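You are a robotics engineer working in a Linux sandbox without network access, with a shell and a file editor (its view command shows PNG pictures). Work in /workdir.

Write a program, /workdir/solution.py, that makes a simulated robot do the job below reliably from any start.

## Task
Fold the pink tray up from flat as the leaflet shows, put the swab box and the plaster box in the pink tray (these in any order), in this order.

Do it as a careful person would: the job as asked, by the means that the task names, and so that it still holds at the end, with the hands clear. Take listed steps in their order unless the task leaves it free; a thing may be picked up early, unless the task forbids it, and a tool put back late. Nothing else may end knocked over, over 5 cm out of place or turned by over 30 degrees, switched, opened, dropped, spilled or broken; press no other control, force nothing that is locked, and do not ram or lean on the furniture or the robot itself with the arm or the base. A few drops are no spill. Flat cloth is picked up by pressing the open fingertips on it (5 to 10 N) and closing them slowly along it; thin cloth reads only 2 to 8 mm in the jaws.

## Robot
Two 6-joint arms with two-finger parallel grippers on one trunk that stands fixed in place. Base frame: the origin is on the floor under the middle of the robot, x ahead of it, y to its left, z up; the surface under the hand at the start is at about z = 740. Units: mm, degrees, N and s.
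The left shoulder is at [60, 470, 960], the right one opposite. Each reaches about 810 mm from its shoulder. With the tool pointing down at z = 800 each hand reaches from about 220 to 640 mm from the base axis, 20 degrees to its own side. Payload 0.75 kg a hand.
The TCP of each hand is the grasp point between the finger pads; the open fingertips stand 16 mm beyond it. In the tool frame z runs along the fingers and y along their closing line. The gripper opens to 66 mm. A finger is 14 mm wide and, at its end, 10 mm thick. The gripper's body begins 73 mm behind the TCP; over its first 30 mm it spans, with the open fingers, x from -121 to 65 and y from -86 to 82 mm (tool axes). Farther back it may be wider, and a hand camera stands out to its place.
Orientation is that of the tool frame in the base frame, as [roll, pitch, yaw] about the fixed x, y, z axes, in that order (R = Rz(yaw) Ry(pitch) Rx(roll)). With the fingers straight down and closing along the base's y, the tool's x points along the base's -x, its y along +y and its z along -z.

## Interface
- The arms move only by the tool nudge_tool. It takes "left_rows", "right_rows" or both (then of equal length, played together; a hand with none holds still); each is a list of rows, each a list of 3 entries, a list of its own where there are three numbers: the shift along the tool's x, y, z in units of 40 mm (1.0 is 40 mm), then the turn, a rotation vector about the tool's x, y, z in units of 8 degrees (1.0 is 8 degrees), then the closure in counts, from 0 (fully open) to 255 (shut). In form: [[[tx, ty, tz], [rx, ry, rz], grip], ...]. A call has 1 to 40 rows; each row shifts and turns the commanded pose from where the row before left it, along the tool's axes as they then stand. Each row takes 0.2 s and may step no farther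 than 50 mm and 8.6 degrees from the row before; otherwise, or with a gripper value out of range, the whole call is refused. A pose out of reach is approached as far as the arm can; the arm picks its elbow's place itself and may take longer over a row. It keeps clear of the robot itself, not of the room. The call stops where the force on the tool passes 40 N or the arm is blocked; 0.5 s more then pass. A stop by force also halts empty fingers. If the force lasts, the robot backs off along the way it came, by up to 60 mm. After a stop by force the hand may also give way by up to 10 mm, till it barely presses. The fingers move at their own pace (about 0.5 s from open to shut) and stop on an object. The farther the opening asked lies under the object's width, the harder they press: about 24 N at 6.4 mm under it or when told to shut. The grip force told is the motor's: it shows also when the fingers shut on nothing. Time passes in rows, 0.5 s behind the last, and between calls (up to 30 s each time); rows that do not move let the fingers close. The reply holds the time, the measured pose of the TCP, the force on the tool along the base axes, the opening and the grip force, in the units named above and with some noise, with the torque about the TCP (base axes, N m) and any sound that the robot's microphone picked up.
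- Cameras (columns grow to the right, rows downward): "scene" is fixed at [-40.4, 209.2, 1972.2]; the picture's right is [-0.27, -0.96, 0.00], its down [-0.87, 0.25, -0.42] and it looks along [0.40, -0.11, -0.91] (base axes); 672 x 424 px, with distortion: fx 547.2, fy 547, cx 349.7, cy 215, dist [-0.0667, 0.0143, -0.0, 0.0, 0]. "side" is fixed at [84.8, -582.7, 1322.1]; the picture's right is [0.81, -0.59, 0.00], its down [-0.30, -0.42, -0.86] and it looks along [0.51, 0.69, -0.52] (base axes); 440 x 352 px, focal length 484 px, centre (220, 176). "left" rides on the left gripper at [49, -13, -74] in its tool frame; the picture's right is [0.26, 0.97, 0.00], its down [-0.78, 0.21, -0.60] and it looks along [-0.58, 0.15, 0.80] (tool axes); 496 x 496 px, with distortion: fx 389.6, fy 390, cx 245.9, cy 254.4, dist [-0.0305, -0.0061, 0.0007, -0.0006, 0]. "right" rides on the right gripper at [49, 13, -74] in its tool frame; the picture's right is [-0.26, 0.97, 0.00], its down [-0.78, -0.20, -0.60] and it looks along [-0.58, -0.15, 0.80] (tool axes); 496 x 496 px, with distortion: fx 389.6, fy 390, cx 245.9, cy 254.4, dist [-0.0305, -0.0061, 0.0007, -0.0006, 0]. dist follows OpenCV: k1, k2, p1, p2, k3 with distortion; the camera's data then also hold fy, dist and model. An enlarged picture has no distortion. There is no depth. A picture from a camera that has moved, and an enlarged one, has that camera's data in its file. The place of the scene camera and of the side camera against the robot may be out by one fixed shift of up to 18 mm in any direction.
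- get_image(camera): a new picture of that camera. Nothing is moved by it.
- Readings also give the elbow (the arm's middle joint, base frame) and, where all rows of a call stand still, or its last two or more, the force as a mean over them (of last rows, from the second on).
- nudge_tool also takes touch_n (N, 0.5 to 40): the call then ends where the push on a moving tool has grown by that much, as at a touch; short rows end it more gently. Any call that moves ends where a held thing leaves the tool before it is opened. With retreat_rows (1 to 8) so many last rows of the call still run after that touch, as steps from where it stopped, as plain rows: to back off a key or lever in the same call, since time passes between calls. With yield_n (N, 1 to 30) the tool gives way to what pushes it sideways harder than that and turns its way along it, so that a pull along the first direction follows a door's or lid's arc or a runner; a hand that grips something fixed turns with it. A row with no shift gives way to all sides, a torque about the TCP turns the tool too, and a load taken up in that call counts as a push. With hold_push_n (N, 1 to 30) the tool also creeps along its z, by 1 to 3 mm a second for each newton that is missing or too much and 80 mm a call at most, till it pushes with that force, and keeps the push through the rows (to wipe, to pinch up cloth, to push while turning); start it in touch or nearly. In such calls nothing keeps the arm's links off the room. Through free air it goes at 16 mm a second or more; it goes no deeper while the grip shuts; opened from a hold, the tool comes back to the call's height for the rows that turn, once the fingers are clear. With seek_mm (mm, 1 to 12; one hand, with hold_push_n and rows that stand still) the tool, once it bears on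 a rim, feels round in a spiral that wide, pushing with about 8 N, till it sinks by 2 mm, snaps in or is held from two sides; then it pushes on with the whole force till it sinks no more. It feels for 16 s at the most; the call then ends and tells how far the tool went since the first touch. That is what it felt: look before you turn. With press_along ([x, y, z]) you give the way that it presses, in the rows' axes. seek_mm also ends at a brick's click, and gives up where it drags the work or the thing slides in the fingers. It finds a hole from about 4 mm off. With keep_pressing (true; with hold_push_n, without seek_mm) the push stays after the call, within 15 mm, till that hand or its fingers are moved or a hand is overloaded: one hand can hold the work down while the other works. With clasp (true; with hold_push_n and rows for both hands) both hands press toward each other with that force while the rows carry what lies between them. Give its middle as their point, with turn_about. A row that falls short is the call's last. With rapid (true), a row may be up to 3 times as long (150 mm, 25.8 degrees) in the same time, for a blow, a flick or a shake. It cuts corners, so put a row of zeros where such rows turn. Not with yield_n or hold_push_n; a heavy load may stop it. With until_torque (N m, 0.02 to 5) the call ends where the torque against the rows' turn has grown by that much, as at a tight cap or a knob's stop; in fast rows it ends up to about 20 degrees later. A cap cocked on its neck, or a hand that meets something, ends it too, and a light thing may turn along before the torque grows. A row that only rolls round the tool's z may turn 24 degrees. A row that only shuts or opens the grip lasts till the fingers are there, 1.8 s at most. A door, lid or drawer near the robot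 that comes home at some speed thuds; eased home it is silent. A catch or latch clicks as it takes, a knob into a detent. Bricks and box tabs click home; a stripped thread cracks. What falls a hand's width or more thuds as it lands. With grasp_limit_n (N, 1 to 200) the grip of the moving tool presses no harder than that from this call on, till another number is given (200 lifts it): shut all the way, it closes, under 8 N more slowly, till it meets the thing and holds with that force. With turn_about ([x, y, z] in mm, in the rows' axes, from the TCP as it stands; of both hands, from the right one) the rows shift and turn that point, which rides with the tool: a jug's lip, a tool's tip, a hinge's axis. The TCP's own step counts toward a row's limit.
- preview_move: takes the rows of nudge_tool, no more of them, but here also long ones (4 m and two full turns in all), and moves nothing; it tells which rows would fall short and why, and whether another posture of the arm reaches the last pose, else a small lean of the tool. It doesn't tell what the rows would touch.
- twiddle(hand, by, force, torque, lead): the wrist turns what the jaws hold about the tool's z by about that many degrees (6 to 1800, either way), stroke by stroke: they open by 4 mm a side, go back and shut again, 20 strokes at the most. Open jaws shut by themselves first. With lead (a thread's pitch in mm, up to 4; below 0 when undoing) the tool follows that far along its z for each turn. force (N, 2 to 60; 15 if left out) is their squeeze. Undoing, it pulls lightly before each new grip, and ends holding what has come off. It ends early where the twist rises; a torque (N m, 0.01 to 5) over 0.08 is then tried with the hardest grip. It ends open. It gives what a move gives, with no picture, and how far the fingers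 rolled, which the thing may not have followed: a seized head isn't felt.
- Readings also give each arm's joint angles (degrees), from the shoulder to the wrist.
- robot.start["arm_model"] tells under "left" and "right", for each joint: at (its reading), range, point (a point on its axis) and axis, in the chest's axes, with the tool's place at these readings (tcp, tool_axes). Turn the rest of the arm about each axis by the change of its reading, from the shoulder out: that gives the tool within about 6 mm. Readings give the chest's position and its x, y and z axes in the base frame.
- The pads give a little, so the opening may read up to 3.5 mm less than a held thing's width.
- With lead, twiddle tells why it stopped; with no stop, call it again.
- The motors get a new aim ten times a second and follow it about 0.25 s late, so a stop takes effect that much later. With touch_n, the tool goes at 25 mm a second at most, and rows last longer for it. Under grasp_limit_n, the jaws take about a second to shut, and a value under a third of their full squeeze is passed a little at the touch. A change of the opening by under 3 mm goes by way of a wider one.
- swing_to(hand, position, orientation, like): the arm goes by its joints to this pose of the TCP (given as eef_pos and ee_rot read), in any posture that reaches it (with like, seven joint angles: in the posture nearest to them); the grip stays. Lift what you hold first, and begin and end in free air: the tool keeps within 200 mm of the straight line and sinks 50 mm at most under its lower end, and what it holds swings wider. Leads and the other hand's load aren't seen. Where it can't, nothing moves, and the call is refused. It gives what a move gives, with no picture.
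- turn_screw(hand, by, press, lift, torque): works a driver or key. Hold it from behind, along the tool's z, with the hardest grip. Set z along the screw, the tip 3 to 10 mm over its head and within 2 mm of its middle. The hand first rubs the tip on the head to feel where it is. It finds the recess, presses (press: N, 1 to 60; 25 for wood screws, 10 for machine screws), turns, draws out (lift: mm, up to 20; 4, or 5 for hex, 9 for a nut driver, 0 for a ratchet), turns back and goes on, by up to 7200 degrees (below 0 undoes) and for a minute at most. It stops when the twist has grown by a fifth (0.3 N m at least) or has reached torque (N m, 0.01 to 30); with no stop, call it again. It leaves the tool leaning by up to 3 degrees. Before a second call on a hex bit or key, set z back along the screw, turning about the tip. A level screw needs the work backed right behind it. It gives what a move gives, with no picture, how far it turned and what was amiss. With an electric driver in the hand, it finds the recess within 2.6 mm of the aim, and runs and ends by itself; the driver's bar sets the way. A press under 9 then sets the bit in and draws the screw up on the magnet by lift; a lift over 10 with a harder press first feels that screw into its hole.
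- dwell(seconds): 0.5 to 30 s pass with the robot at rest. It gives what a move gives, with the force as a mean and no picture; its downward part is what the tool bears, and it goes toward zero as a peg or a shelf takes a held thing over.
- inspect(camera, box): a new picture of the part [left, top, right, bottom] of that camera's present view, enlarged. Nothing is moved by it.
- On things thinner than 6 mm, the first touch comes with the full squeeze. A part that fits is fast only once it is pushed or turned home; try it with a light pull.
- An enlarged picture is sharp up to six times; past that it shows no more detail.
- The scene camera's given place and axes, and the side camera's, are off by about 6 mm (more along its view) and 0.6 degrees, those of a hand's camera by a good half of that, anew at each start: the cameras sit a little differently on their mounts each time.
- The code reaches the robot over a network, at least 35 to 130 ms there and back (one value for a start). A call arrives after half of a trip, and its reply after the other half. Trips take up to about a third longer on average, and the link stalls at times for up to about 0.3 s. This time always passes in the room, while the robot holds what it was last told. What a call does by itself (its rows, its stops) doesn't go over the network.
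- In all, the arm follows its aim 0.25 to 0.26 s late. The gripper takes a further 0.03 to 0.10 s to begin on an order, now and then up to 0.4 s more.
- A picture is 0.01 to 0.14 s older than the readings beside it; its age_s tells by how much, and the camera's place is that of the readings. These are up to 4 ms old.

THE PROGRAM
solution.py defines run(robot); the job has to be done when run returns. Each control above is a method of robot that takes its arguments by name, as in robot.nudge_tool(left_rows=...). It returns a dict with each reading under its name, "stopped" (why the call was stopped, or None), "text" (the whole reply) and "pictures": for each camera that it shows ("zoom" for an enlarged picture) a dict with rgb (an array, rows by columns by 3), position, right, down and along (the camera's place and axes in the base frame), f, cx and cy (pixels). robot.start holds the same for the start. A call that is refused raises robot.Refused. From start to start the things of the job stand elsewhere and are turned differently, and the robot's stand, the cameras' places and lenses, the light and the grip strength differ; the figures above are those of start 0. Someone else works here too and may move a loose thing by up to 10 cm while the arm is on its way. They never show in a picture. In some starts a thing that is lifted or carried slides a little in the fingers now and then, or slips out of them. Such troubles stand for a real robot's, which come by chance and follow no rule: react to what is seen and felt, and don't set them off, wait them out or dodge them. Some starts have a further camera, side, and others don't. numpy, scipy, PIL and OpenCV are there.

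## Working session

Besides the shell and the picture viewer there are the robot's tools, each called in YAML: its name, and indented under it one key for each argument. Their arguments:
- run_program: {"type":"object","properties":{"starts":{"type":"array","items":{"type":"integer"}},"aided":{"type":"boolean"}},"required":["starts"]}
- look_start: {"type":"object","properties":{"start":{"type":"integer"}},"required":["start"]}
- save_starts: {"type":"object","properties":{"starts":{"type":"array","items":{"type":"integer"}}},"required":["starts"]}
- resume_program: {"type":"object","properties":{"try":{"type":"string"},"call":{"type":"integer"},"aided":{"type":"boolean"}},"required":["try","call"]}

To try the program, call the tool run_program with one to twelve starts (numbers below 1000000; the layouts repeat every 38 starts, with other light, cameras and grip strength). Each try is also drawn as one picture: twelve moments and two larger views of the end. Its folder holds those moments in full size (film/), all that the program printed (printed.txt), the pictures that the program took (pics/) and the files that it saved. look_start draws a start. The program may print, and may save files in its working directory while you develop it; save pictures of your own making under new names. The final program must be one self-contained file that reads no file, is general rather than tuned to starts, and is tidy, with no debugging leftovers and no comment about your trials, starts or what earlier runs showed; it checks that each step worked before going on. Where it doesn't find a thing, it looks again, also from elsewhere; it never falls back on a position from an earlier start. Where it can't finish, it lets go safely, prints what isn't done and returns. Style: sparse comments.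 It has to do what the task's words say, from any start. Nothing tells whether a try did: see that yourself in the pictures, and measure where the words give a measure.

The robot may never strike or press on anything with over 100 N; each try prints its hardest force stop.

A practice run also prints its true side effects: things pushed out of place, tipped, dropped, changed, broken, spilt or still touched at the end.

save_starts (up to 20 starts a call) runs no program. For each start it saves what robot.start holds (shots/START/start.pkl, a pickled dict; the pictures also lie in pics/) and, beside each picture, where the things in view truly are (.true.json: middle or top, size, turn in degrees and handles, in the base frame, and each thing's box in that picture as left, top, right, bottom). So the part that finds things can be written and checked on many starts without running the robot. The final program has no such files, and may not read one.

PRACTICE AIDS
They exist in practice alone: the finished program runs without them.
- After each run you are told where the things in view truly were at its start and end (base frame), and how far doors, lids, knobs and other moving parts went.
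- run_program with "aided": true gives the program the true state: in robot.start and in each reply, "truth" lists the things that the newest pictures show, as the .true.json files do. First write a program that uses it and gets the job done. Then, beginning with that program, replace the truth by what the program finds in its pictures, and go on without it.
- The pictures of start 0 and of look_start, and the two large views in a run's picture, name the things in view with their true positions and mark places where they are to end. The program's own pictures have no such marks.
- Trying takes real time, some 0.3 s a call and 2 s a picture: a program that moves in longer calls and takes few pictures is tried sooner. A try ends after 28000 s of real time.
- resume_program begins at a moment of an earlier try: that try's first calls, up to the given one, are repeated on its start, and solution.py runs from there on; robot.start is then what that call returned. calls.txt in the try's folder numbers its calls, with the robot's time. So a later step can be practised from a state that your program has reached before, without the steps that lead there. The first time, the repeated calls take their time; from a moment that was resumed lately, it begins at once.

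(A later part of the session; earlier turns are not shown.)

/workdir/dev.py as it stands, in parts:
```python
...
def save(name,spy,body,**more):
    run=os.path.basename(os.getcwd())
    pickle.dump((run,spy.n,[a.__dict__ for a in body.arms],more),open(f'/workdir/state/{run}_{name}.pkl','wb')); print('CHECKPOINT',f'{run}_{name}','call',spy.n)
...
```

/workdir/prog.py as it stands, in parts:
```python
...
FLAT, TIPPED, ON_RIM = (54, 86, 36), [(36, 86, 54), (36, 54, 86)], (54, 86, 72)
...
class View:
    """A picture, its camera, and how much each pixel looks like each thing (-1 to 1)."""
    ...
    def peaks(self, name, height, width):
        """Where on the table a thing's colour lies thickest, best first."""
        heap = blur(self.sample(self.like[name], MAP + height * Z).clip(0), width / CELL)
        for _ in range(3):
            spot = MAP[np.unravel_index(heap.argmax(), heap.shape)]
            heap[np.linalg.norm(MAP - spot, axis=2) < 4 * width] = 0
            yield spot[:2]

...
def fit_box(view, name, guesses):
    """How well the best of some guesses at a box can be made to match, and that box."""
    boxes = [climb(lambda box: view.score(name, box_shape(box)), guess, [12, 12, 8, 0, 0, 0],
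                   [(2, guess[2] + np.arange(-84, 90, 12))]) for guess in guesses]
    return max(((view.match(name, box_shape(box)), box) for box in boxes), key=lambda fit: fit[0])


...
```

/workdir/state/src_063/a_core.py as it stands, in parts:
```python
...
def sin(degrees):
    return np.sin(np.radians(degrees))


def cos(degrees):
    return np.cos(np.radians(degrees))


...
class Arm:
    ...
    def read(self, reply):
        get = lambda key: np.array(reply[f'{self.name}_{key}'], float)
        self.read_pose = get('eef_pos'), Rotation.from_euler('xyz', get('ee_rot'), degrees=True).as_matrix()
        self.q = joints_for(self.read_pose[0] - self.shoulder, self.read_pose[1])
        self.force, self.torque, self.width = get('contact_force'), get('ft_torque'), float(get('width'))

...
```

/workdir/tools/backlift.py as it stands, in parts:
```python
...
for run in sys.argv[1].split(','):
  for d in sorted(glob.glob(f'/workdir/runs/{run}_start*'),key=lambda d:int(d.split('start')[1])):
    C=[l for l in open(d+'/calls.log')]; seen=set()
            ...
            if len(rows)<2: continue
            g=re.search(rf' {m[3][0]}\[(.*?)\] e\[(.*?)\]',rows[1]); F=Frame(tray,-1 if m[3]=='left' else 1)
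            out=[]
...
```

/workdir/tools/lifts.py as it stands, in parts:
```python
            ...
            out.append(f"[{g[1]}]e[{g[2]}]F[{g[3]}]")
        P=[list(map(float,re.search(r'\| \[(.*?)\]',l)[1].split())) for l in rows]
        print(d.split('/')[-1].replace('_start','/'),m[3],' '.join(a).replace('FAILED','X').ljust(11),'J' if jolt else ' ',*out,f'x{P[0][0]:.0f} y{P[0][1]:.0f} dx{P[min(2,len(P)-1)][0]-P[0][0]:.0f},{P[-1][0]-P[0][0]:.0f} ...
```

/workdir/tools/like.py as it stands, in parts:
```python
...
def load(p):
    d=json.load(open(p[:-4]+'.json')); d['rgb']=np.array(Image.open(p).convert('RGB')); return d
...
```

```bash
cd /workdir && for s in 115 128 157; do echo == $s; grep -A1 "close_flap\|FORCED" runs/063_start$s/log.txt | grep see | cut -c1-140 | head -4; grep "close_flap\|roll_along\|pinch" runs/063_start$s/calls.log | awk '$1>275' | sed 's/|.*\[\(.*\)\]$/| \1/' | awk -v s=$s 'BEGIN{on=0} /close_flap/{on=1} on{print}' | head -$([ $s = 128 ] && echo 26 || echo 14) | cut -c1-120; done
```

```text
== 115
    see [395 -36 -87] d[-14.2 3.5 -0.3] true[88 88 89 90 87 90 52 12 75 89 88 91] 7:+54 8:-58 m0.98 
    see [396 -36 -88] d[-13.7 3.5 0.0] true[88 88 89 90 87 90 52 14 75 90 88 91] 7:+53 8:-56 m0.98 
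    see [398 -35 -89] d[-13.0 3.7 0.1] true[88 88 89 90 87 90 52 14 75 89 88 91] 7:+50 8:-54 m0.98 
    see [400 -35 -90] d[-13.3 3.7 -0.2] true[88 88 89 90 87 90 52 14 75 89 88 91] 7:+51 8:-54 m0.98 
276 close_flap:1039 l[-84 6 43] e[-5 4 -1] F[5 2 -0] w45 | 87 88 89 90 88 90 71 -2 93 89 88 92
277 roll_along:995 l[-83 6 38] e[-1 5 7] F[4 2 -14] w45 | 87 88 89 90 88 90 74 9 92 89 88 92
278 roll_along:995 l[-80 7 38] e[2 5 18] F[7 5 -17] w45 | 87 88 89 90 89 90 78 5 93 89 88 92
279 roll_along:995 l[-78 7 17] e[4 5 7] F[-3 -2 -8] w41 | 87 88 93 90 89 90 81 1 120 89 88 92
280 pinch_flap:1054 l[-82 3 17] e[8 2 5] F[-13 -7 -1] w41 | 87 88 89 90 89 90 81 2 121 89 88 92
281 pinch_flap:1056 l[-83 2 18] e[7 1 5] F[-6 -0 0] w41 | 87 88 89 90 89 90 81 2 120 89 88 92
282 pinch_flap:1057 l[-84 3 17] e[-0 0 -1] F[3 4 1] w41 | 88 88 92 90 91 90 82 2 121 89 88 92
283 pinch_flap:1059 l[-83 3 15] e[0 0 0] F[-3 -3 -11] w40 | 88 88 90 90 91 90 83 2 122 89 88 92
284 pinch_flap:1061 l[-83 3 15] e[0 0 -0] F[3 1 -3] w40 | 88 88 89 90 89 90 83 2 122 89 88 92
285 pinch_flap:1054 l[-83 3 14] e[8 1 2] F[-14 -6 -0] w40 | 88 88 89 90 89 90 84 0 125 89 88 92
286 pinch_flap:1056 l[-83 2 16] e[7 1 3] F[-8 -2 0] w40 | 88 88 89 90 89 90 84 -0 125 89 88 92
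287 pinch_flap:1057 l[-84 2 13] e[-0 -0 -3] F[3 3 -0] w39 | 88 88 89 90 89 90 84 1 126 89 88 92
289 pinch_flap:1059 l[-89 3 4] e[3 -1 0] F[5 0 -1] w6 | 88 88 90 90 90 90 91 54 125 89 88 92
290 pinch_flap:1061 l[-88 1 4] e[1 -2 0] F[5 1 -5] w12 | 88 88 90 90 90 90 90 50 125 89 88 92
== 128
    see [418 -15 -91] d[4.5 8.3 -0.7] true[87 88 88 90 88 90 48 27 61 89 87 92] 7:+39 8:-44 m0.98 
    see [418 -15 -91] d[3.5 9.0 0.1] true[87 88 90 90 90 90 89 87 92 89 88 91] 0:+2 7:-32 8:+31 m0.98 
308 close_flap:1033 l[-108 16 35] e[-1 1 -4] F[-0 0 -2] w66 | 87 88 89 90 89 90 42 55 22 89 88 92
309 close_flap:1036 l[-74 13 48] e[-6 -2 -4] F[8 7 -5] w66 | 87 88 89 90 89 90 78 45 24 89 88 92
310 close_flap:1039 l[-85 2 38] e[-5 1 -6] F[3 2 -1] w46 | 87 88 89 90 89 90 67 8 88 89 88 92
311 roll_along:995 l[-84 2 34] e[-1 1 3] F[5 4 -12] w46 | 87 88 89 90 89 90 71 16 89 89 88 92
312 roll_along:995 l[-80 3 34] e[2 1 14] F[9 8 -17] w46 | 87 88 89 90 89 90 76 12 89 89 88 92
313 roll_along:995 l[-75 4 27] e[7 2 16] F[1 4 -24] w45 | 87 88 89 90 89 90 81 6 100 89 88 92
314 pinch_flap:1054 l[-85 3 24] e[6 2 12] F[-8 -4 -6] w45 | 87 88 88 90 88 90 69 17 101 89 88 92
315 pinch_flap:1056 l[-85 4 25] e[6 2 12] F[0 2 0] w45 | 87 88 88 90 88 90 69 16 101 89 88 92
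316 pinch_flap:1057 l[-83 4 32] e[2 0 7] F[5 4 1] w45 | 87 88 88 90 88 90 70 15 101 89 88 92
317 pinch_flap:1059 l[-84 2 24] e[-1 -2 -6] F[1 0 -5] w45 | 87 88 91 90 92 90 71 15 103 89 88 92
318 pinch_flap:1061 l[-84 2 24] e[0 0 -0] F[2 0 -15] w45 | 87 88 89 90 89 90 71 16 102 89 88 92
319 pinch_flap:1054 l[-85 3 24] e[6 1 12] F[1 3 -22] w45 | 87 88 88 90 88 90 70 16 101 89 88 92
320 pinch_flap:1056 l[-84 3 25] e[6 2 12] F[3 5 -0] w45 | 87 88 88 90 88 90 71 15 102 89 88 92
321 pinch_flap:1057 l[-84 4 30] e[-0 0 5] F[4 3 0] w45 | 87 88 88 90 88 90 69 15 102 89 88 92
322 pinch_flap:1059 l[-85 2 24] e[0 -1 -4] F[-8 -8 -14] w45 | 87 88 96 90 88 90 71 15 103 89 88 92
323 pinch_flap:1061 l[-84 3 24] e[1 0 0] F[3 1 -16] w45 | 87 88 89 90 88 90 72 15 102 89 88 92
324 pinch_flap:1054 l[-85 3 24] e[6 2 12] F[2 4 -22] w45 | 87 88 88 90 88 90 70 16 102 89 88 92
325 pinch_flap:1056 l[-84 4 25] e[6 2 12] F[2 6 -8] w45 | 87 88 88 90 88 90 70 15 102 89 88 92
326 pinch_flap:1057 l[-84 3 27] e[-0 -1 2] F[4 4 0] w45 | 87 88 88 90 88 90 70 15 102 89 88 92
327 pinch_flap:1059 l[-85 3 24] e[-0 0 -1] F[-8 -7 -20] w45 | 87 88 88 90 88 90 70 15 103 89 88 92
328 pinch_flap:1061 l[-85 3 24] e[0 0 0] F[-2 -2 -10] w45 | 87 88 88 90 88 90 71 15 103 89 87 92
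329 pinch_flap:1064 l[-80 3 28] e[-3 -0 -4] F[6 5 -0] w66 | 87 88 88 90 88 90 64 27 61 89 87 92
330 pinch_flap:1066 l[-82 -0 70] e[-5 -3 -15] F[1 -0 2] w66 | 87 88 88 90 88 90 49 27 61 89 87 92
336 close_flap:1033 l[-108 18 38] e[-1 3 -1] F[0 -0 -1] w66 | 87 88 88 90 88 90 41 32 61 89 87 92
337 close_flap:1036 l[-71 15 49] e[-3 -0 -3] F[4 4 -2] w66 | 87 88 89 90 89 90 84 32 61 89 87 92
338 close_flap:1039 l[-83 2 42] e[-3 0 -2] F[5 3 -1] w29 | 87 88 89 90 89 90 82 45 70 89 87 92
== 157
    see [399 -21 -89] d[-9.3 -3.8 -0.5] true[88 88 89 90 89 90 52 28 74 89 88 91] 2:+15 4:+21 7:+43 8:-54 m0.99 
    see [403 -21 -90] d[-8.3 -3.8 -0.6] true[88 88 89 90 89 90 52 28 74 89 88 91] 0:-2 2:+16 4:+12 7:+43 8:-54 m0.99 
    see [408 -21 -92] d[-9.0 -3.8 -0.9] true[88 88 89 90 89 90 52 28 74 89 89 90] 2:+17 4:+12 7:+43 8:-54 m0.99 
    see [371 -10 -89] d[-9.9 -3.6 -0.1] true[87 87 89 90 89 90 52 28 74 89 92 88] 0:+2 2:+16 4:+14 6:-4 7:+40 8:-61 m0.98 
280 close_flap:1033 l[-107 18 37] e[-1 2 -3] F[1 -1 -1] w65 | 88 88 89 90 89 90 44 60 24 89 88 91
281 close_flap:1036 l[-75 14 48] e[-7 -1 -4] F[11 8 -6] w66 | 88 88 89 90 89 90 82 33 37 89 88 91
282 close_flap:1039 l[-84 3 39] e[-4 1 -5] F[4 2 -0] w46 | 88 88 89 90 89 90 71 1 92 89 88 91
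283 roll_along:995 l[-83 3 34] e[-1 1 3] F[3 3 -12] w46 | 88 88 89 90 89 90 75 10 92 89 88 91
284 roll_along:995 l[-80 4 32] e[2 2 11] F[6 5 -13] w46 | 88 88 89 90 89 90 80 6 96 89 88 91
285 roll_along:995 l[-79 4 13] e[3 2 2] F[-0 -0 -5] w40 | 88 88 91 90 89 90 83 2 123 89 88 91
286 pinch_flap:1054 l[-83 -1 12] e[7 -3 -0] F[-15 -6 -0] w40 | 88 88 89 90 89 90 84 2 124 89 88 91
287 pinch_flap:1056 l[-84 -2 12] e[7 -3 -1] F[-13 -5 2] w40 | 88 88 89 90 89 90 84 3 123 89 88 91
288 pinch_flap:1057 l[-84 -2 12] e[-0 -0 -1] F[1 1 0] w40 | 88 88 89 90 89 90 84 3 124 89 88 91
289 pinch_flap:1059 l[-92 -1 3] e[-8 1 -6] F[10 3 -14] w11 | 88 88 91 90 91 90 91 54 120 89 88 91
290 pinch_flap:1061 l[-92 1 3] e[-0 2 -0] F[-3 -2 2] w10 | 88 88 90 90 90 90 90 57 118 89 88 91
291 pinch_flap:1054 l[-94 1 8] e[-3 -1 -4] F[0 -0 -0] w5 | 88 88 90 90 90 90 90 58 122 89 88 91
292 pinch_flap:1057 l[-93 1 7] e[0 0 -1] F[-5 -4 -0] w5 | 88 88 90 90 90 90 90 57 122 89 88 91
293 pinch_flap:1059 l[-93 1 4] e[-0 -0 -1] F[-1 0 -13] w6 | 88 88 90 90 90 90 90 60 120 89 88 91
```

```bash
cd /workdir && grep -n -A60 "FORCED drop" runs/063_start196/log.txt | cut -c1-200 | grep -v "TEXT" | head -44; ls runs/063_start196/pics | grep zoom.png | tail -24 | tr '\n' ' '; cat tools/mont.py
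```

```text
66:pack: FORCED drop
67-349-359 t966 pack swab box left -1 0 -38 FAILED 
68-    see [380 -12 -92] d[-13.1 12.4 -0.2] true[88 88 90 90 90 90 89 88 91 89 88 92] 0:-2 m0.95 
69-    boxes [368 18 -94 36 86 54] m0.27 d[2 2 89] z789 t90 [549 -102 90 54 86 36] m0.98 d[1 -1 1] z758 t0
70-    hover d[1.0 1.0 -1.3] m0.95
71-pack: something is in the way below the hand
72-363-374 t1010 pack plaster box right 1 10 37 FAILED 
73-    see [374 -15 -94] d[-9.7 12.5 0.7] true[88 87 90 90 90 90 89 88 91 89 88 92] 0:-6 1:+4 m0.94 
74-    boxes [362 15 -95 36 86 54] m0.47 d[1 1 -90] z788 t90 [547 -102 -91 54 86 36] m0.96 d[-3 -1 1] z758 t0
75-pack: the plaster box is not where it was
76-378-381 t1030 pack plaster box right 1 0 37 FAILED 
77-    see [374 -15 -94] d[-9.5 12.0 0.7] true[88 87 90 90 90 90 89 88 91 89 88 92] 0:-6 1:+5 m0.95 
78-    boxes [362 15 -95 36 86 54] m0.47 d[1 1 -90] z788 t90 [547 -102 89 54 86 36] m0.96 d[-3 -1 1] z758 t0
79-    hover d[-1.5 1.4 -0.2] m0.93
80-pack: something is in the way below the hand
81-385-396 t1074 pack plaster box right 1 10 37 FAILED 
82-    see [368 -17 -97] d[-7.5 12.9 0.1] true[88 87 90 90 90 90 89 88 91 89 88 92] 0:-9 1:+7 m0.94 
83-    boxes [353 13 -98 36 86 54] m0.32 d[-4 1 89] z788 t90 [546 -100 89 54 86 36] m0.97 d[-4 -2 -0] z758 t0
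84-pack: the plaster box is not where it was
85-400-403 t1093 pack plaster box right -1 0 38 FAILED 
86-    see [368 -19 -97] d[-7.8 11.2 0.1] true[88 87 90 90 90 90 89 88 91 89 88 92] 0:-9 1:+7 m0.94 
87-    boxes [353 13 -98 36 86 54] m0.32 d[-4 3 89] z788 t90 [546 -100 89 54 86 36] m0.97 d[-4 0 -0] z758 t0
88-    hover d[-1.7 1.0 -2.6] m0.88
89-pack: something is in the way below the hand
90-407-418 t1130 pack plaster box right 1 30 37 FAILED 
91-    see [361 -21 -97] d[-5.5 11.8 -0.1] true[88 87 90 90 90 90 89 88 91 89 88 92] 0:-11 1:+9 m0.94 
92-    boxes [342 10 -98 36 86 54] m0.36 d[-8 2 89] z788 t90 [544 -99 88 54 86 36] m0.99 d[-7 -1 -0] z758 t0
93-    hover d[1.0 1.3 -1.3] m0.94
94-422-431 t1159 pack plaster box right 1 5 38  
95-    see [342 -14 -92] d[-5.3 12.1 -0.2] true[88 86 90 90 90 90 89 88 91 89 88 92] 0:-8 1:+11 m0.90 
96-    see [342 -15 -92] d[-4.8 11.3 -0.2] true[88 86 90 90 90 90 89 88 91 89 88 92] 0:-8 1:+11 m0.91 
97-    boxes [326 18 -93 36 86 54] m0.45 d[-5 2 89] z788 t90 [354 -57 87 54 86 36] m0.99 d[-3 0 -1] z760 t0
98-The tray is folded and holds both boxes.
99-END calls 437 t1163 real 2010 cpu 133 clicks 4
396_zoom.png 397_zoom.png 408_zoom.png 410_zoom.png 411_zoom.png 423_zoom.png 425_zoom.png 426_zoom.png 430_zoom.png 432_zoom.png 433_zoom.png 445_zoom.png 447_zoom.png 448_zoom.png 452_zoom.png 454_zoom.png 455_zoom.png 467_zoom.png 469_zoom.png 470_zoom.png 481_zoom.png 482_zoom.png 484_zoom.png 485_zoom.png import sys,glob
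from PIL import Image,ImageDraw
# mont.py out cols scale files...
out,cols,sc=sys.argv[1],int(sys.argv[2]),float(sys.argv[3])
fs=sys.argv[4:]
ims=[Image.open(f).convert('RGB') for f in fs]
ims=[i.resize((int(i.width*sc),int(i.height*sc)),Image.LANCZOS) for i in ims]
W=max(i.width for i in ims);H=max(i.height for i in ims)
M=Image.new('RGB',(W*cols,H*((len(ims)+cols-1)//cols)))
for k,(f,i) in enumerate(zip(fs,ims)):
    ImageDraw.Draw(i).text((3,3),f.split('/')[-1],fill=(255,255,0))
    M.paste(i,((k%cols)*W,(k//cols)*H))
M.save(out)
```

```bash
cd /workdir && P=runs/063_start196/pics; Q=runs/063_start203/pics; python3 tools/mont.py view/m.png 4 0.5 $P/394_zoom.png $P/396_zoom.png $P/452_zoom.png $P/484_zoom.png $(ls $Q/*zoom.png | tail -3 | head -2) $(ls $P/*right.png | tail -1) 2>&1 | tail -1; ls $P | sed -n '/^39/p' | tr '\n' ' '; awk '$1>=356 && $1<=375 || $1>=422' runs/063_start196/calls.log | sed 's/\[88.*92\]//' | cut -c1-170
```

```text
391_left.json 391_left.png 393_zoom.json 393_zoom.png 394_zoom.json 394_zoom.png 395_scene.json 395_scene.png 396_zoom.json 396_zoom.png 397_zoom.json 397_zoom.png 399_left.json 399_left.png 356 pack:1133 l[-40 -1 89] e[-2 -1 -3] F[5 3 0] w52 | [394 -23 -90]  [393 17 834 89 1] [561 -114 758 89 0]
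357 lower:71 l[-69 -26 90] e[-1 -1 -3] F[-6 -4 1] w66 | [393 -24 -92]  [380 21 793 37 67] [561 -114 758 89 0]
358 let_go:796 l[-69 -26 90] e[-1 -1 -2] F[0 0 1] w66 | [393 -24 -92]  [380 21 793 37 67] [561 -114 758 89 0]
359 park:596 l[-410 -96 172] e[1 -2 2] F[-2 -4 1] w66 | [393 -24 -92]  [379 4 789 177 90] [561 -114 758 89 0]
364 from_hand:618 r[85 164 90] e[1 -1 -5] F[1 -2 -2] w66 | [393 -24 -93]  [379 4 789 177 90] [561 -114 758 89 0]
366 pack:1121 r[85 171 45] e[2 -3 -5] F[-4 5 -1] w66 | [393 -24 -93]  [379 4 789 177 90] [561 -114 758 89 0]
367 lower:1112 r[84 173 15] e[1 0 -4] F[1 -1 -1] w66 | [393 -24 -93]  [379 4 789 177 90] [561 -114 758 89 0]
368 pack:1125 r[85 173 13] e[2 -0 -6] F[-2 3 -3] w52 | [393 -24 -93]  [379 4 789 177 90] [561 -115 758 88 0]
369 pack:1130 r[84 171 82] e[1 -2 -9] F[2 -2 3] w52 | [393 -24 -93]  [379 4 789 177 90] [559 -114 826 89 1]
370 pack:1133 r[39 1 92] e[2 1 -1] F[4 -4 2] w52 | [393 -24 -92]  [379 4 789 177 90] [391 -62 835 88 1]
371 lower:1112 r[32 10 45] e[-6 10 24] F[-6 0 -20] w52 | [393 -24 -92]  [379 4 788 177 90] [399 -56 788 87 3]
372 lower:1112 r[82 171 16] e[-1 -2 -3] F[-0 0 -1] w52 | [384 -27 -94]  [371 2 788 175 90] [559 -113 761 88 1]
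373 let_go:796 r[85 171 84] e[2 -2 -6] F[0 0 2] w66 | [384 -27 -94]  [371 2 788 175 90] [559 -113 758 88 0]
374 park:596 r[390 -80 175] e[-1 -0 5] F[0 -3 0] w66 | [384 -27 -95]  [371 2 788 175 90] [559 -113 758 88 0]
423 from_hand:618 r[54 188 94] e[-1 1 -2] F[1 -2 -2] w66 | [366 -33 -97]  [355 -4 788 173 90] [556 -110 758 88 0]
425 pack:1121 r[53 193 46] e[-1 1 -4] F[4 -6 1] w66 | [366 -33 -97]  [355 -4 788 173 90] [556 -110 758 88 0]
426 lower:1112 r[58 190 6] e[4 -2 -13] F[6 -6 2] w66 | [366 -33 -97]  [355 -4 788 173 90] [556 -110 758 88 0]
427 pack:1125 r[56 192 10] e[2 0 -9] F[3 -4 2] w52 | [366 -33 -97]  [355 -4 788 173 90] [558 -113 764 87 1]
428 pack:1130 r[55 193 90] e[2 1 -1] F[3 -1 2] w52 | [366 -33 -97]  [355 -4 788 173 90] [559 -113 844 87 1]
429 pack:1133 r[37 3 95] e[-1 3 3] F[5 -3 0] w52 | [366 -33 -97]  [355 -4 788 173 90] [372 -70 848 84 0]
430 lower:1112 r[32 6 39] e[-5 6 18] F[-7 3 -16] w52 | [366 -33 -97]  [355 -4 788 173 90] [376 -67 792 83 1]
431 pack:1145 r[37 0 82] e[-1 0 2] F[0 0 2] w60 | [347 -26 -92]  [335 5 788 178 90] [362 -69 760 88 0]
432 park:596 r[383 -29 172] e[-3 -1 2] F[2 -3 1] w60 | [347 -26 -92]  [335 5 788 178 90] [362 -69 760 88 0]
```

View /workdir/view/m.png

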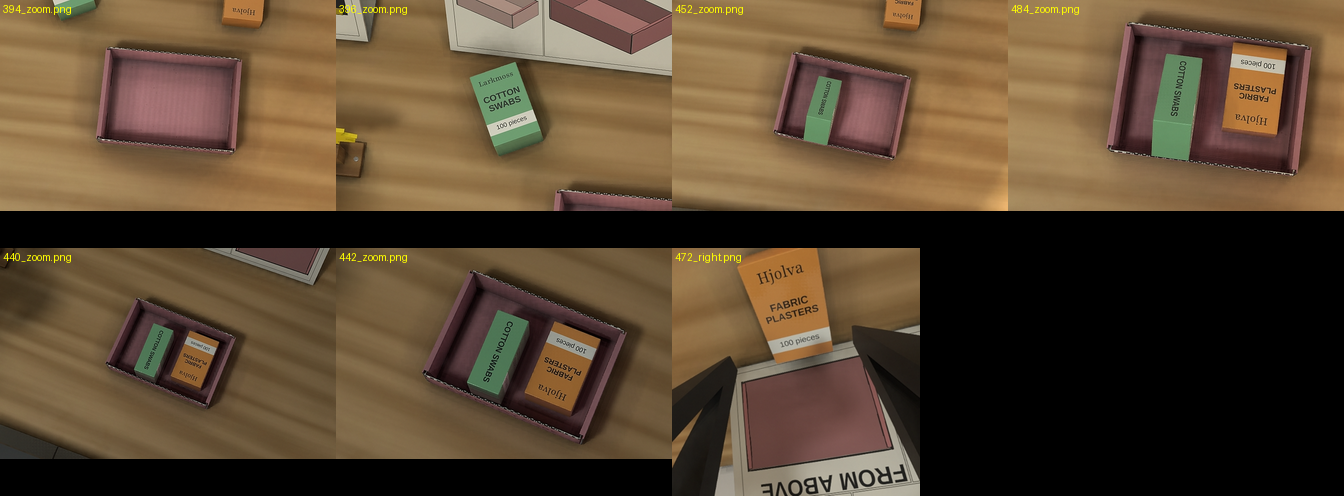

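```bash
cd /workdir && cat > /tmp/t1.py <<'E'
import sys,json,glob; sys.path[:0]=['/workdir']
from prog import *
from PIL import Image
def pic(f):
    d=json.load(open(f[:-4]+'.json')); d['rgb']=np.array(Image.open(f).convert('RGB')); return d
for D,first in(('063_start196',408),('063_start203',415),('063_start16',0),('063_start20',0)):
    fs=sorted(glob.glob(f'/workdir/runs/{D}/pics/*_scene.png')); fs=[f for f in fs if int(f.split('/')[-1][:3])>=first][-4:] if first else fs[-1:]
    woods=[]
    for f in fs:
        n=int(f.split('/')[-1][:3]); w=View(pic(f),woods)
        for k,name in((1,'swab box'),(2,'plaster box')):
            if k==2 and f!=fs[-1]: continue
            v=View(pic(f.replace(f'{n:03d}_scene',f'{n+k:03d}_zoom')),woods)
            _,box=fit_box(w,name,[np.r_[s,0,FLAT] for s in w.peaks(name,30,18)]); m,box=fit_box(v,name,[box])
            out=[f'{m:.2f}']
            for size in TIPPED+[(54,90,72),(36,90,72),(36,95,85)]:
                m,b=fit_box(v,name,[np.r_[box[:3],size]]); out.append(f'{size}:{m:.2f}'+(str(b[:3].round()) if m>.7 else ''))
            print(D,n,name,*out)
E
python3 /tmp/t1.py
```

```text
063_start196 446 swab box 0.39 (36, 86, 54):0.88[351.  13. -98.] (36, 54, 86):0.45 (54, 90, 72):0.34 (36, 90, 72):0.88[352.  12. -97.] (36, 95, 85):0.74[354.  11. -96.]
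063_start196 453 swab box 0.39 (36, 86, 54):0.88[351.  13. -98.] (36, 54, 86):0.45 (54, 90, 72):0.34 (36, 90, 72):0.88[352.  12. -97.] (36, 95, 85):0.74[354.  11. -96.]
063_start196 468 swab box 0.37 (36, 86, 54):0.88[341.  10. -98.] (36, 54, 86):0.46 (54, 90, 72):0.35 (36, 90, 72):0.89[342.   9. -98.] (36, 95, 85):0.75[339.   9. -95.]
063_start196 483 swab box 0.39 (36, 86, 54):0.92[323.  19. -94.] (36, 54, 86):0.46 (54, 90, 72):0.40 (36, 90, 72):0.93[321.  18. -94.] (36, 95, 85):0.84[323.  16. -94.]
063_start196 483 plaster box 1.00 (36, 86, 54):0.61 (36, 54, 86):0.63 (54, 90, 72):0.77[351. -57.  87.] (36, 90, 72):0.56 (36, 95, 85):0.46
063_start203 427 swab box 0.44 (36, 86, 54):0.81[394.  78. -90.] (36, 54, 86):0.54 (54, 90, 72):0.21 (36, 90, 72):0.66 (36, 95, 85):0.48
063_start203 441 swab box 0.74 (36, 86, 54):0.92[393.  79. -91.] (36, 54, 86):0.67 (54, 90, 72):0.43 (36, 90, 72):0.80[393.  76. -91.] (36, 95, 85):0.66
063_start203 441 plaster box 0.98 (36, 86, 54):0.78[406.  12.  78.] (36, 54, 86):0.58 (54, 90, 72):0.89[395.   8.  88.] (36, 90, 72):0.81[398.  10.  78.] (36, 95, 85):0.83[394.  10.  81.]
063_start16 333 swab box 0.68 (36, 86, 54):0.96[413.   0. -90.] (36, 54, 86):0.38 (54, 90, 72):0.27 (36, 90, 72):0.69 (36, 95, 85):0.53
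063_start16 333 plaster box 0.82 (36, 86, 54):0.94[414. -76.  93.] (36, 54, 86):0.42 (54, 90, 72):0.34 (36, 90, 72):0.78[409. -67.  93.] (36, 95, 85):0.60
063_start20 578 swab box 0.99 (36, 86, 54):0.97[381.  65.  85.] (36, 54, 86):0.59 (54, 90, 72):0.90[377.  60.  88.] (36, 90, 72):0.96[376.  62.  86.] (36, 95, 85):0.92[379.  61.  86.]
063_start20 578 plaster box 0.99 (36, 86, 54):0.89[386.  -8.  78.] (36, 54, 86):0.61 (54, 90, 72):0.97[381.  -8.  87.] (36, 90, 72):0.96[380. -10.  82.] (36, 95, 85):0.97[375. -11.  86.]
```

```bash
cd /workdir && cat > /tmp/t1.py <<'E'
import sys,json,glob; sys.path[:0]=['/workdir']
from prog import *
from PIL import Image
def pic(f):
    d=json.load(open(f[:-4]+'.json')); d['rgb']=np.array(Image.open(f).convert('RGB')); return d
P='/workdir/runs/063_start16/pics/'; woods=[]; View(pic(P+'333_scene.png'),woods); o=[]
for f,n in(('334_zoom','swab box'),('335_zoom','plaster box')):
    p=pic(P+f+'.png'); v=View(p,woods); o+=[p['rgb'],np.repeat(np.uint8(127+127*v.like[n])[...,None],3,2)]
Image.fromarray(np.vstack([np.hstack(o[:2]),np.hstack(o[2:])])).resize((900,570)).save('view/m.png')
E
python3 /tmp/t1.py; tail -14 runs/063_start16/log.txt | cut -c1-190;  awk '$1>=252' runs/063_start16/calls.log | sed 's/\[8[0-9] 8.*9[0-9]\]//' | cut -c1-150
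```

```text
253-262 t782 pack plaster box right -1 10 38  
    see [407 -35 -88] d[-4.6 9.0 0.2] true[88 88 90 90 90 90 89 88 92 89 90 90]  m0.92 
    boxes [582 157 -43 54 86 36] m0.96 d[2 2 0] z758 t0 [416 -73 -87 54 86 36] m0.93 d[5 1 -0] z760 t0
    hover d[1.6 -1.2 -0.4] m0.99
pack: something is in the way below the hand
267-273 t814 pack swab box left -1 10 -37 FAILED 
    see [407 -35 -88] d[-4.6 9.0 0.2] true[88 88 90 90 90 90 89 88 92 89 90 90]  m0.93 
    boxes [579 164 -43 54 86 36] m0.96 d[1 2 0] z758 t0 [416 -74 -88 54 86 36] m0.92 d[5 -0 -1] z760 t0
    hover d[1.2 -2.2 0.3] m0.99
277-286 t847 pack swab box left 1 0 -36  
    see [407 -35 -88] d[-4.6 9.0 0.2] true[88 88 90 90 90 90 89 88 92 89 90 90]  m0.73 
    boxes [411 1 90 36 86 54] m0.36 d[4 -1 0] z760 t0 [413 -73 -86 36 86 54] m0.37 d[2 1 1] z760 t0
The tray is folded and holds both boxes.
END calls 291 t854 real 1446 cpu 85 clicks 4
254 from_hand:618 r[161 181 90] e[1 1 -6] F[1 -0 -1] w66 | [412 -44 -88]  [585 146 758 137 0] [600 -189 758 159 0]
256 pack:1121 r[157 180 44] e[2 -2 -6] F[-2 7 -1] w66 | [412 -44 -88]  [585 146 758 137 0] [600 -189 758 159 0]
257 lower:1112 r[154 181 17] e[-1 -1 -2] F[0 1 -2] w66 | [412 -44 -88]  [585 146 758 137 0] [600 -189 758 159 0]
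258 pack:1125 r[154 180 15] e[-1 -2 -4] F[2 -6 -10] w52 | [412 -44 -88]  [585 146 758 137 0] [599 -188 758 159 0]
259 pack:1130 r[156 178 77] e[1 -4 -14] F[1 -0 3] w52 | [412 -44 -88]  [585 146 758 137 0] [596 -191 820 159 1]
260 pack:1133 r[40 0 88] e[2 0 -5] F[4 -3 3] w52 | [412 -44 -88]  [585 146 758 137 0] [413 -84 830 93 1]
261 lower:1112 r[38 1 22] e[-0 1 1] F[1 -0 -1] w52 | [412 -44 -88]  [585 146 758 137 0] [414 -82 764 93 1]
262 pack:1145 r[40 -2 75] e[2 -2 -5] F[-0 -0 2] w60 | [412 -44 -88]  [585 146 758 137 0] [415 -83 760 93 0]
263 park:596 r[357 -140 172] e[-3 -2 2] F[1 -3 1] w60 | [412 -44 -88]  [585 146 758 137 0] [415 -83 760 93 0]
268 from_hand:618 l[-180 177 90] e[-0 1 -6] F[5 6 -0] w66 | [412 -44 -87]  [585 146 758 137 0] [415 -83 760 93 0]
270 pack:1121 l[-184 179 38] e[0 -4 -12] F[-6 -6 -2] w66 | [412 -44 -87]  [587 145 761 137 6] [415 -83 760 93 0]
271 lower:1112 l[-182 186 29] e[2 3 10] F[-2 -2 -1] w66 | [412 -44 -87]  [589 147 770 137 36] [415 -83 760 93 0]
272 let_go:796 l[-186 179 78] e[-2 -4 -12] F[0 -0 2] w66 | [412 -44 -87]  [583 153 758 137 0] [415 -83 760 93 0]
273 park:596 l[-440 -108 173] e[-0 -2 3] F[-2 -3 1] w66 | [412 -44 -88]  [583 153 758 137 0] [415 -83 760 93 0]
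278 from_hand:618 l[-190 182 95] e[2 3 -1] F[4 6 -0] w66 | [412 -44 -87]  [583 153 758 137 0] [415 -83 760 93 0]
280 pack:1121 l[-192 178 36] e[-2 -2 -14] F[-5 -8 0] w66 | [412 -44 -87]  [583 153 758 137 0] [415 -83 760 93 0]
281 lower:1112 l[-191 180 13] e[-1 -0 -6] F[-7 -8 2] w66 | [412 -44 -87]  [583 153 758 137 0] [415 -83 760 93 0]
282 pack:1125 l[-191 179 16] e[-1 -1 -3] F[-3 -5 3] w53 | [412 -44 -87]  [581 154 761 138 1] [415 -83 760 93 0]
283 pack:1130 l[-191 176 86] e[-1 -4 -5] F[0 0 3] w53 | [412 -44 -87]  [578 155 832 137 0] [415 -83 760 93 0]
284 pack:1133 l[-38 3 99] e[-1 3 7] F[7 4 1] w53 | [412 -44 -88]  [413 -6 845 92 3] [415 -83 760 93 0]
285 lower:1112 l[-35 3 25] e[1 3 4] F[-0 -1 -2] w53 | [412 -44 -88]  [412 -9 771 92 4] [415 -83 760 93 0]
286 pack:1145 l[-39 -2 73] e[-3 -2 -7] F[-1 1 3] w61 | [412 -44 -88]  [412 -7 760 90 0] [415 -83 760 93 0]
287 park:596 l[-438 -108 174] e[1 -2 4] F[-2 -4 0] w61 | [412 -44 -88]  [412 -7 760 90 0] [415 -83 760 93 0]
```

View /workdir/view/m.png

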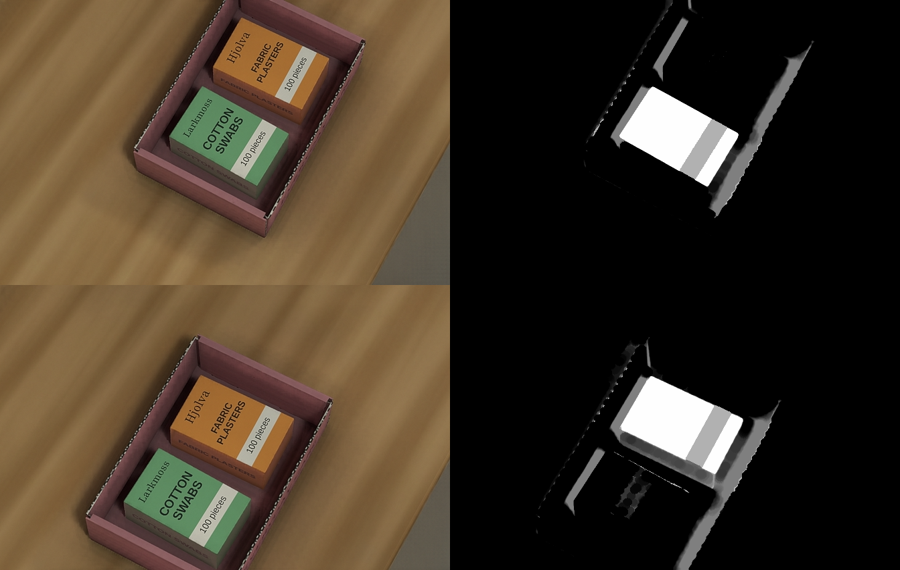

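```bash
cd /workdir && cat > tools/grasps.py <<'E'
"""grasps.py RUNS: per pick, servo error along the closing line before and after the descent, and the box's true shift as the jaws shut"""
import sys,glob,re; import numpy as np
V=lambda s:np.array(list(map(float,s.split())))
for run in sys.argv[1].split(','):
  for d in sorted(glob.glob(f'/workdir/runs/{run}_start*'),key=lambda d:int(d.split('start')[1])):
    C=[l for l in open(d+'/calls.log')]
    for m in re.finditer(r'^(\d+)-(\d+) t\d+ pack (\w+) box (\w)\w+ (.*)',open(d+'/log.txt').read(),re.M):
        rows=[l for l in C if int(m[1])<int(l.split()[0])<=int(m[2]) and re.search(r' (pack|lower|settle):',l)]
        if len(rows)<2: continue
        k=next((i for i,l in enumerate(rows) if ' lower:' in l),1); rows=rows[k-1:]
        def get(l):
            B=re.findall(r'\[(\S+ \S+ \S+ \S+ \S+)\]',l.split('|')[1]); T=V(re.search(r'\| \[(.*?)\]',l)[1]); e=V(re.search(r'e\[(.*?)\]',l)[1])
            a=np.radians(T[2] if T[2]<0 else T[2]-180); R=np.array([[np.cos(a),-np.sin(a)],[np.sin(a),np.cos(a)]])
            return np.r_[R@e[:2],e[2]],V(B[0 if m[3]=='swab' else -1])
        try: g=[get(l) for l in rows[:3]]
        except Exception: continue
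        b=g[0][1]; c=np.array([np.cos(np.radians(b[3])),np.sin(np.radians(b[3]))]); c*=np.sign(c[0])
        print(d.split('/')[-1].replace('_start','/').ljust(8),m[4],m[5].strip().ljust(16),f'box{b[[0,1,3]].astype(int)}'.ljust(20),'e',*[f'{e[:2]@c:+.0f}/{e[2]:+.0f}' for e,_ in g],' shift',*[f'{(x-b)[:2]@c:+.0f}' for _,x in g[1:]],'tilt',*[f'{x[4]:.0f}' for _,x in g])
E
python3 tools/grasps.py 062,063
```

```text
062/2    r -1 0 38          box[ 553 -209  167]  e +1/-4 +0/-3 +0/-4  shift +0 +0 tilt 0 0 0
062/2    r -1 30 -36        box[583 -74 172]     e +1/-2 +0/-1 +1/-0  shift +0 +1 tilt 0 0 0
062/7    l 1 0 -38          box[533 110 178]     e -0/-3 -2/-9 -2/-6  shift +0 +0 tilt 90 90 90
062/7    r -1 5 43          box[ 568 -147  121]  e +0/-3 +0/-3 -0/-4  shift +0 +0 tilt 0 0 0
062/8    r -1 5 38          box[ 571 -144  127]  e +4/-2 +1/-5 +0/-5  shift +0 -1 tilt 0 0 0
062/8    l 1 15 -36         box[567  72  47]     e -1/-4 -1/-2 -1/-2  shift +0 +0 tilt 0 0 0
062/10   l 1 0 -38          box[550 213  10]     e +1/-3 +0/-2 +0/-2  shift +0 +0 tilt 0 0 0
062/10   l 1 30 38          box[568  22  69]     e +1/-1 -0/-1 -0/-1  shift +0 -1 tilt 0 0 0
062/12   r -1 10 38         box[ 557 -110  163]  e -0/-4 +1/+6 +1/+6  shift +0 +1 tilt 0 0 0
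062/12   l 1 30 -36         box[567   1  38]     e -0/-6 -0/-6 +0/-7  shift +0 +3 tilt 0 0 0
062/15   l -1 0 -38         box[512 199  82]     e +1/-2 +2/-1 +3/-3  shift +0 +4 tilt 0 0 0
062/15   r -1 10 36         box[ 562 -104  158]  e -1/-4 -1/-4 -1/-4  shift +0 -1 tilt 0 0 0
062/28   r 1 10 38          box[ 562 -137   67]  e -0/-3 -4/-4 -4/-4  shift +0 -3 tilt 0 0 0
062/28   l 1 20 -37         box[541  59   7]     e +2/+0 -1/-4 -1/-5  shift +0 -0 tilt 0 0 0
062/29   l 1 0 -38          box[508 253   0]     e -0/-2 +0/-2 +0/-3  shift +0 +2 tilt 0 0 0
062/29   r -1 35 35         box[548  10 167]     e +1/-3 +0/-6 -1/-6  shift +0 -1 tilt 0 0 0
063/16   r -1 10 38         box[ 600 -189  159]  e -1/-6 -1/-2 -2/-4  shift +0 -1 tilt 0 0 0
063/16   l -1 10 -37 FAILED box[587 145 137]     e -3/-12 +4/+10  shift +0 tilt 6 36
063/16   l 1 0 -36          box[583 153 137]     e -3/-14 -1/-6 -1/-3  shift +0 -2 tilt 0 0 1
063/17   r -1 10 38         box[ 543 -117  111]  e +0/-4 +1/-6 +1/-6  shift +0 +0 tilt 0 0 0
063/17   l 1 10 -37         box[578 131 159]     e +1/+4 -2/-7 -2/-7  shift +0 -3 tilt 0 0 0
063/18   l 1 0 -38          box[555 221 146]     e +0/-2 -1/-3 -1/-3  shift +0 -1 tilt 0 0 0
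063/18   r -1 5 35          box[ 556 -128  130]  e +0/-2 -1/-1 -1/-2  shift +0 -2 tilt 0 0 0
063/19   l -1 0 -38         box[560 144  19]     e +2/-5 +1/-4 +1/-4  shift +0 +3 tilt 0 0 0
063/19   r -1 5 38          box[ 558 -142  110]  e -2/-4 -2/-5 -2/-5  shift +0 -1 tilt 0 0 0
063/20   r 1 10 38          box[ 564 -113   62]  e -0/-10 -4/-12 -4/-10  shift -1 -6 tilt 0 0 0
063/20   l 1 25 -38 FAILED  box[573  85 178]     e +1/+1 +2/+2 +1/+2  shift +0 +0 tilt 0 0 0
063/20   l 1 5 -38          box[527  92  20]     e +1/-7 +0/-4 +0/-4  shift +0 -1 tilt 0 0 0
063/128  r -1 0 38          box[ 563 -195  124]  e +1/-4 +0/-4 +0/-4  shift +0 +1 tilt 0 0 0
063/128  l -1 35 -37        box[572  41  99]     e -0/-4 -3/-7 -2/-6  shift +0 -3 tilt 0 0 0
063/196  l -1 0 -38 FAILED  box[553 138 116]     e -1/-2 -1/-4 -1/-4  shift +0 -2 tilt 0 0 0
063/196  r 1 10 37 FAILED   box[ 561 -114   89]  e -2/-5 -1/-4 -2/-6  shift +0 -1 tilt 0 0 0
063/196  r 1 10 37 FAILED   box[ 559 -113   88]  e -1/-1 -2/+1 -1/-0  shift +0 -1 tilt 0 0 0
063/196  r 1 30 37 FAILED   box[ 558 -111   89]  e +1/+0 -1/-2 -0/-2  shift +0 -1 tilt 0 0 0
063/196  r 1 5 38           box[ 556 -110   88]  e +1/-4 -4/-13 -2/-9  shift +0 -3 tilt 0 0 1
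063/203  l 1 0 -38 FAILED   box[560 214  72]     e +1/-4 +0/-2 +1/-2  shift +0 -2 tilt 0 0 0
063/203  r -1 5 41          box[ 562 -124   20]  e -7/-25 -0/-3 -0/-3  shift +0 +1 tilt 0 0 0
063/239  l 1 0 -38 FAILED   box[571 167 129]     e -1/-3 +1/-1 +1/-1  shift +0 +1 tilt 0 0 0
063/239  l -1 0 -38         box[408 268  85]     e -1/-0 +0/-0 -0/-1  shift +0 +0 tilt 0 0 0
063/239  r -1 30 38         box[515  -2   5]     e +7/+3 +1/-9 +1/-9  shift +0 -0 tilt 0 0 0
```

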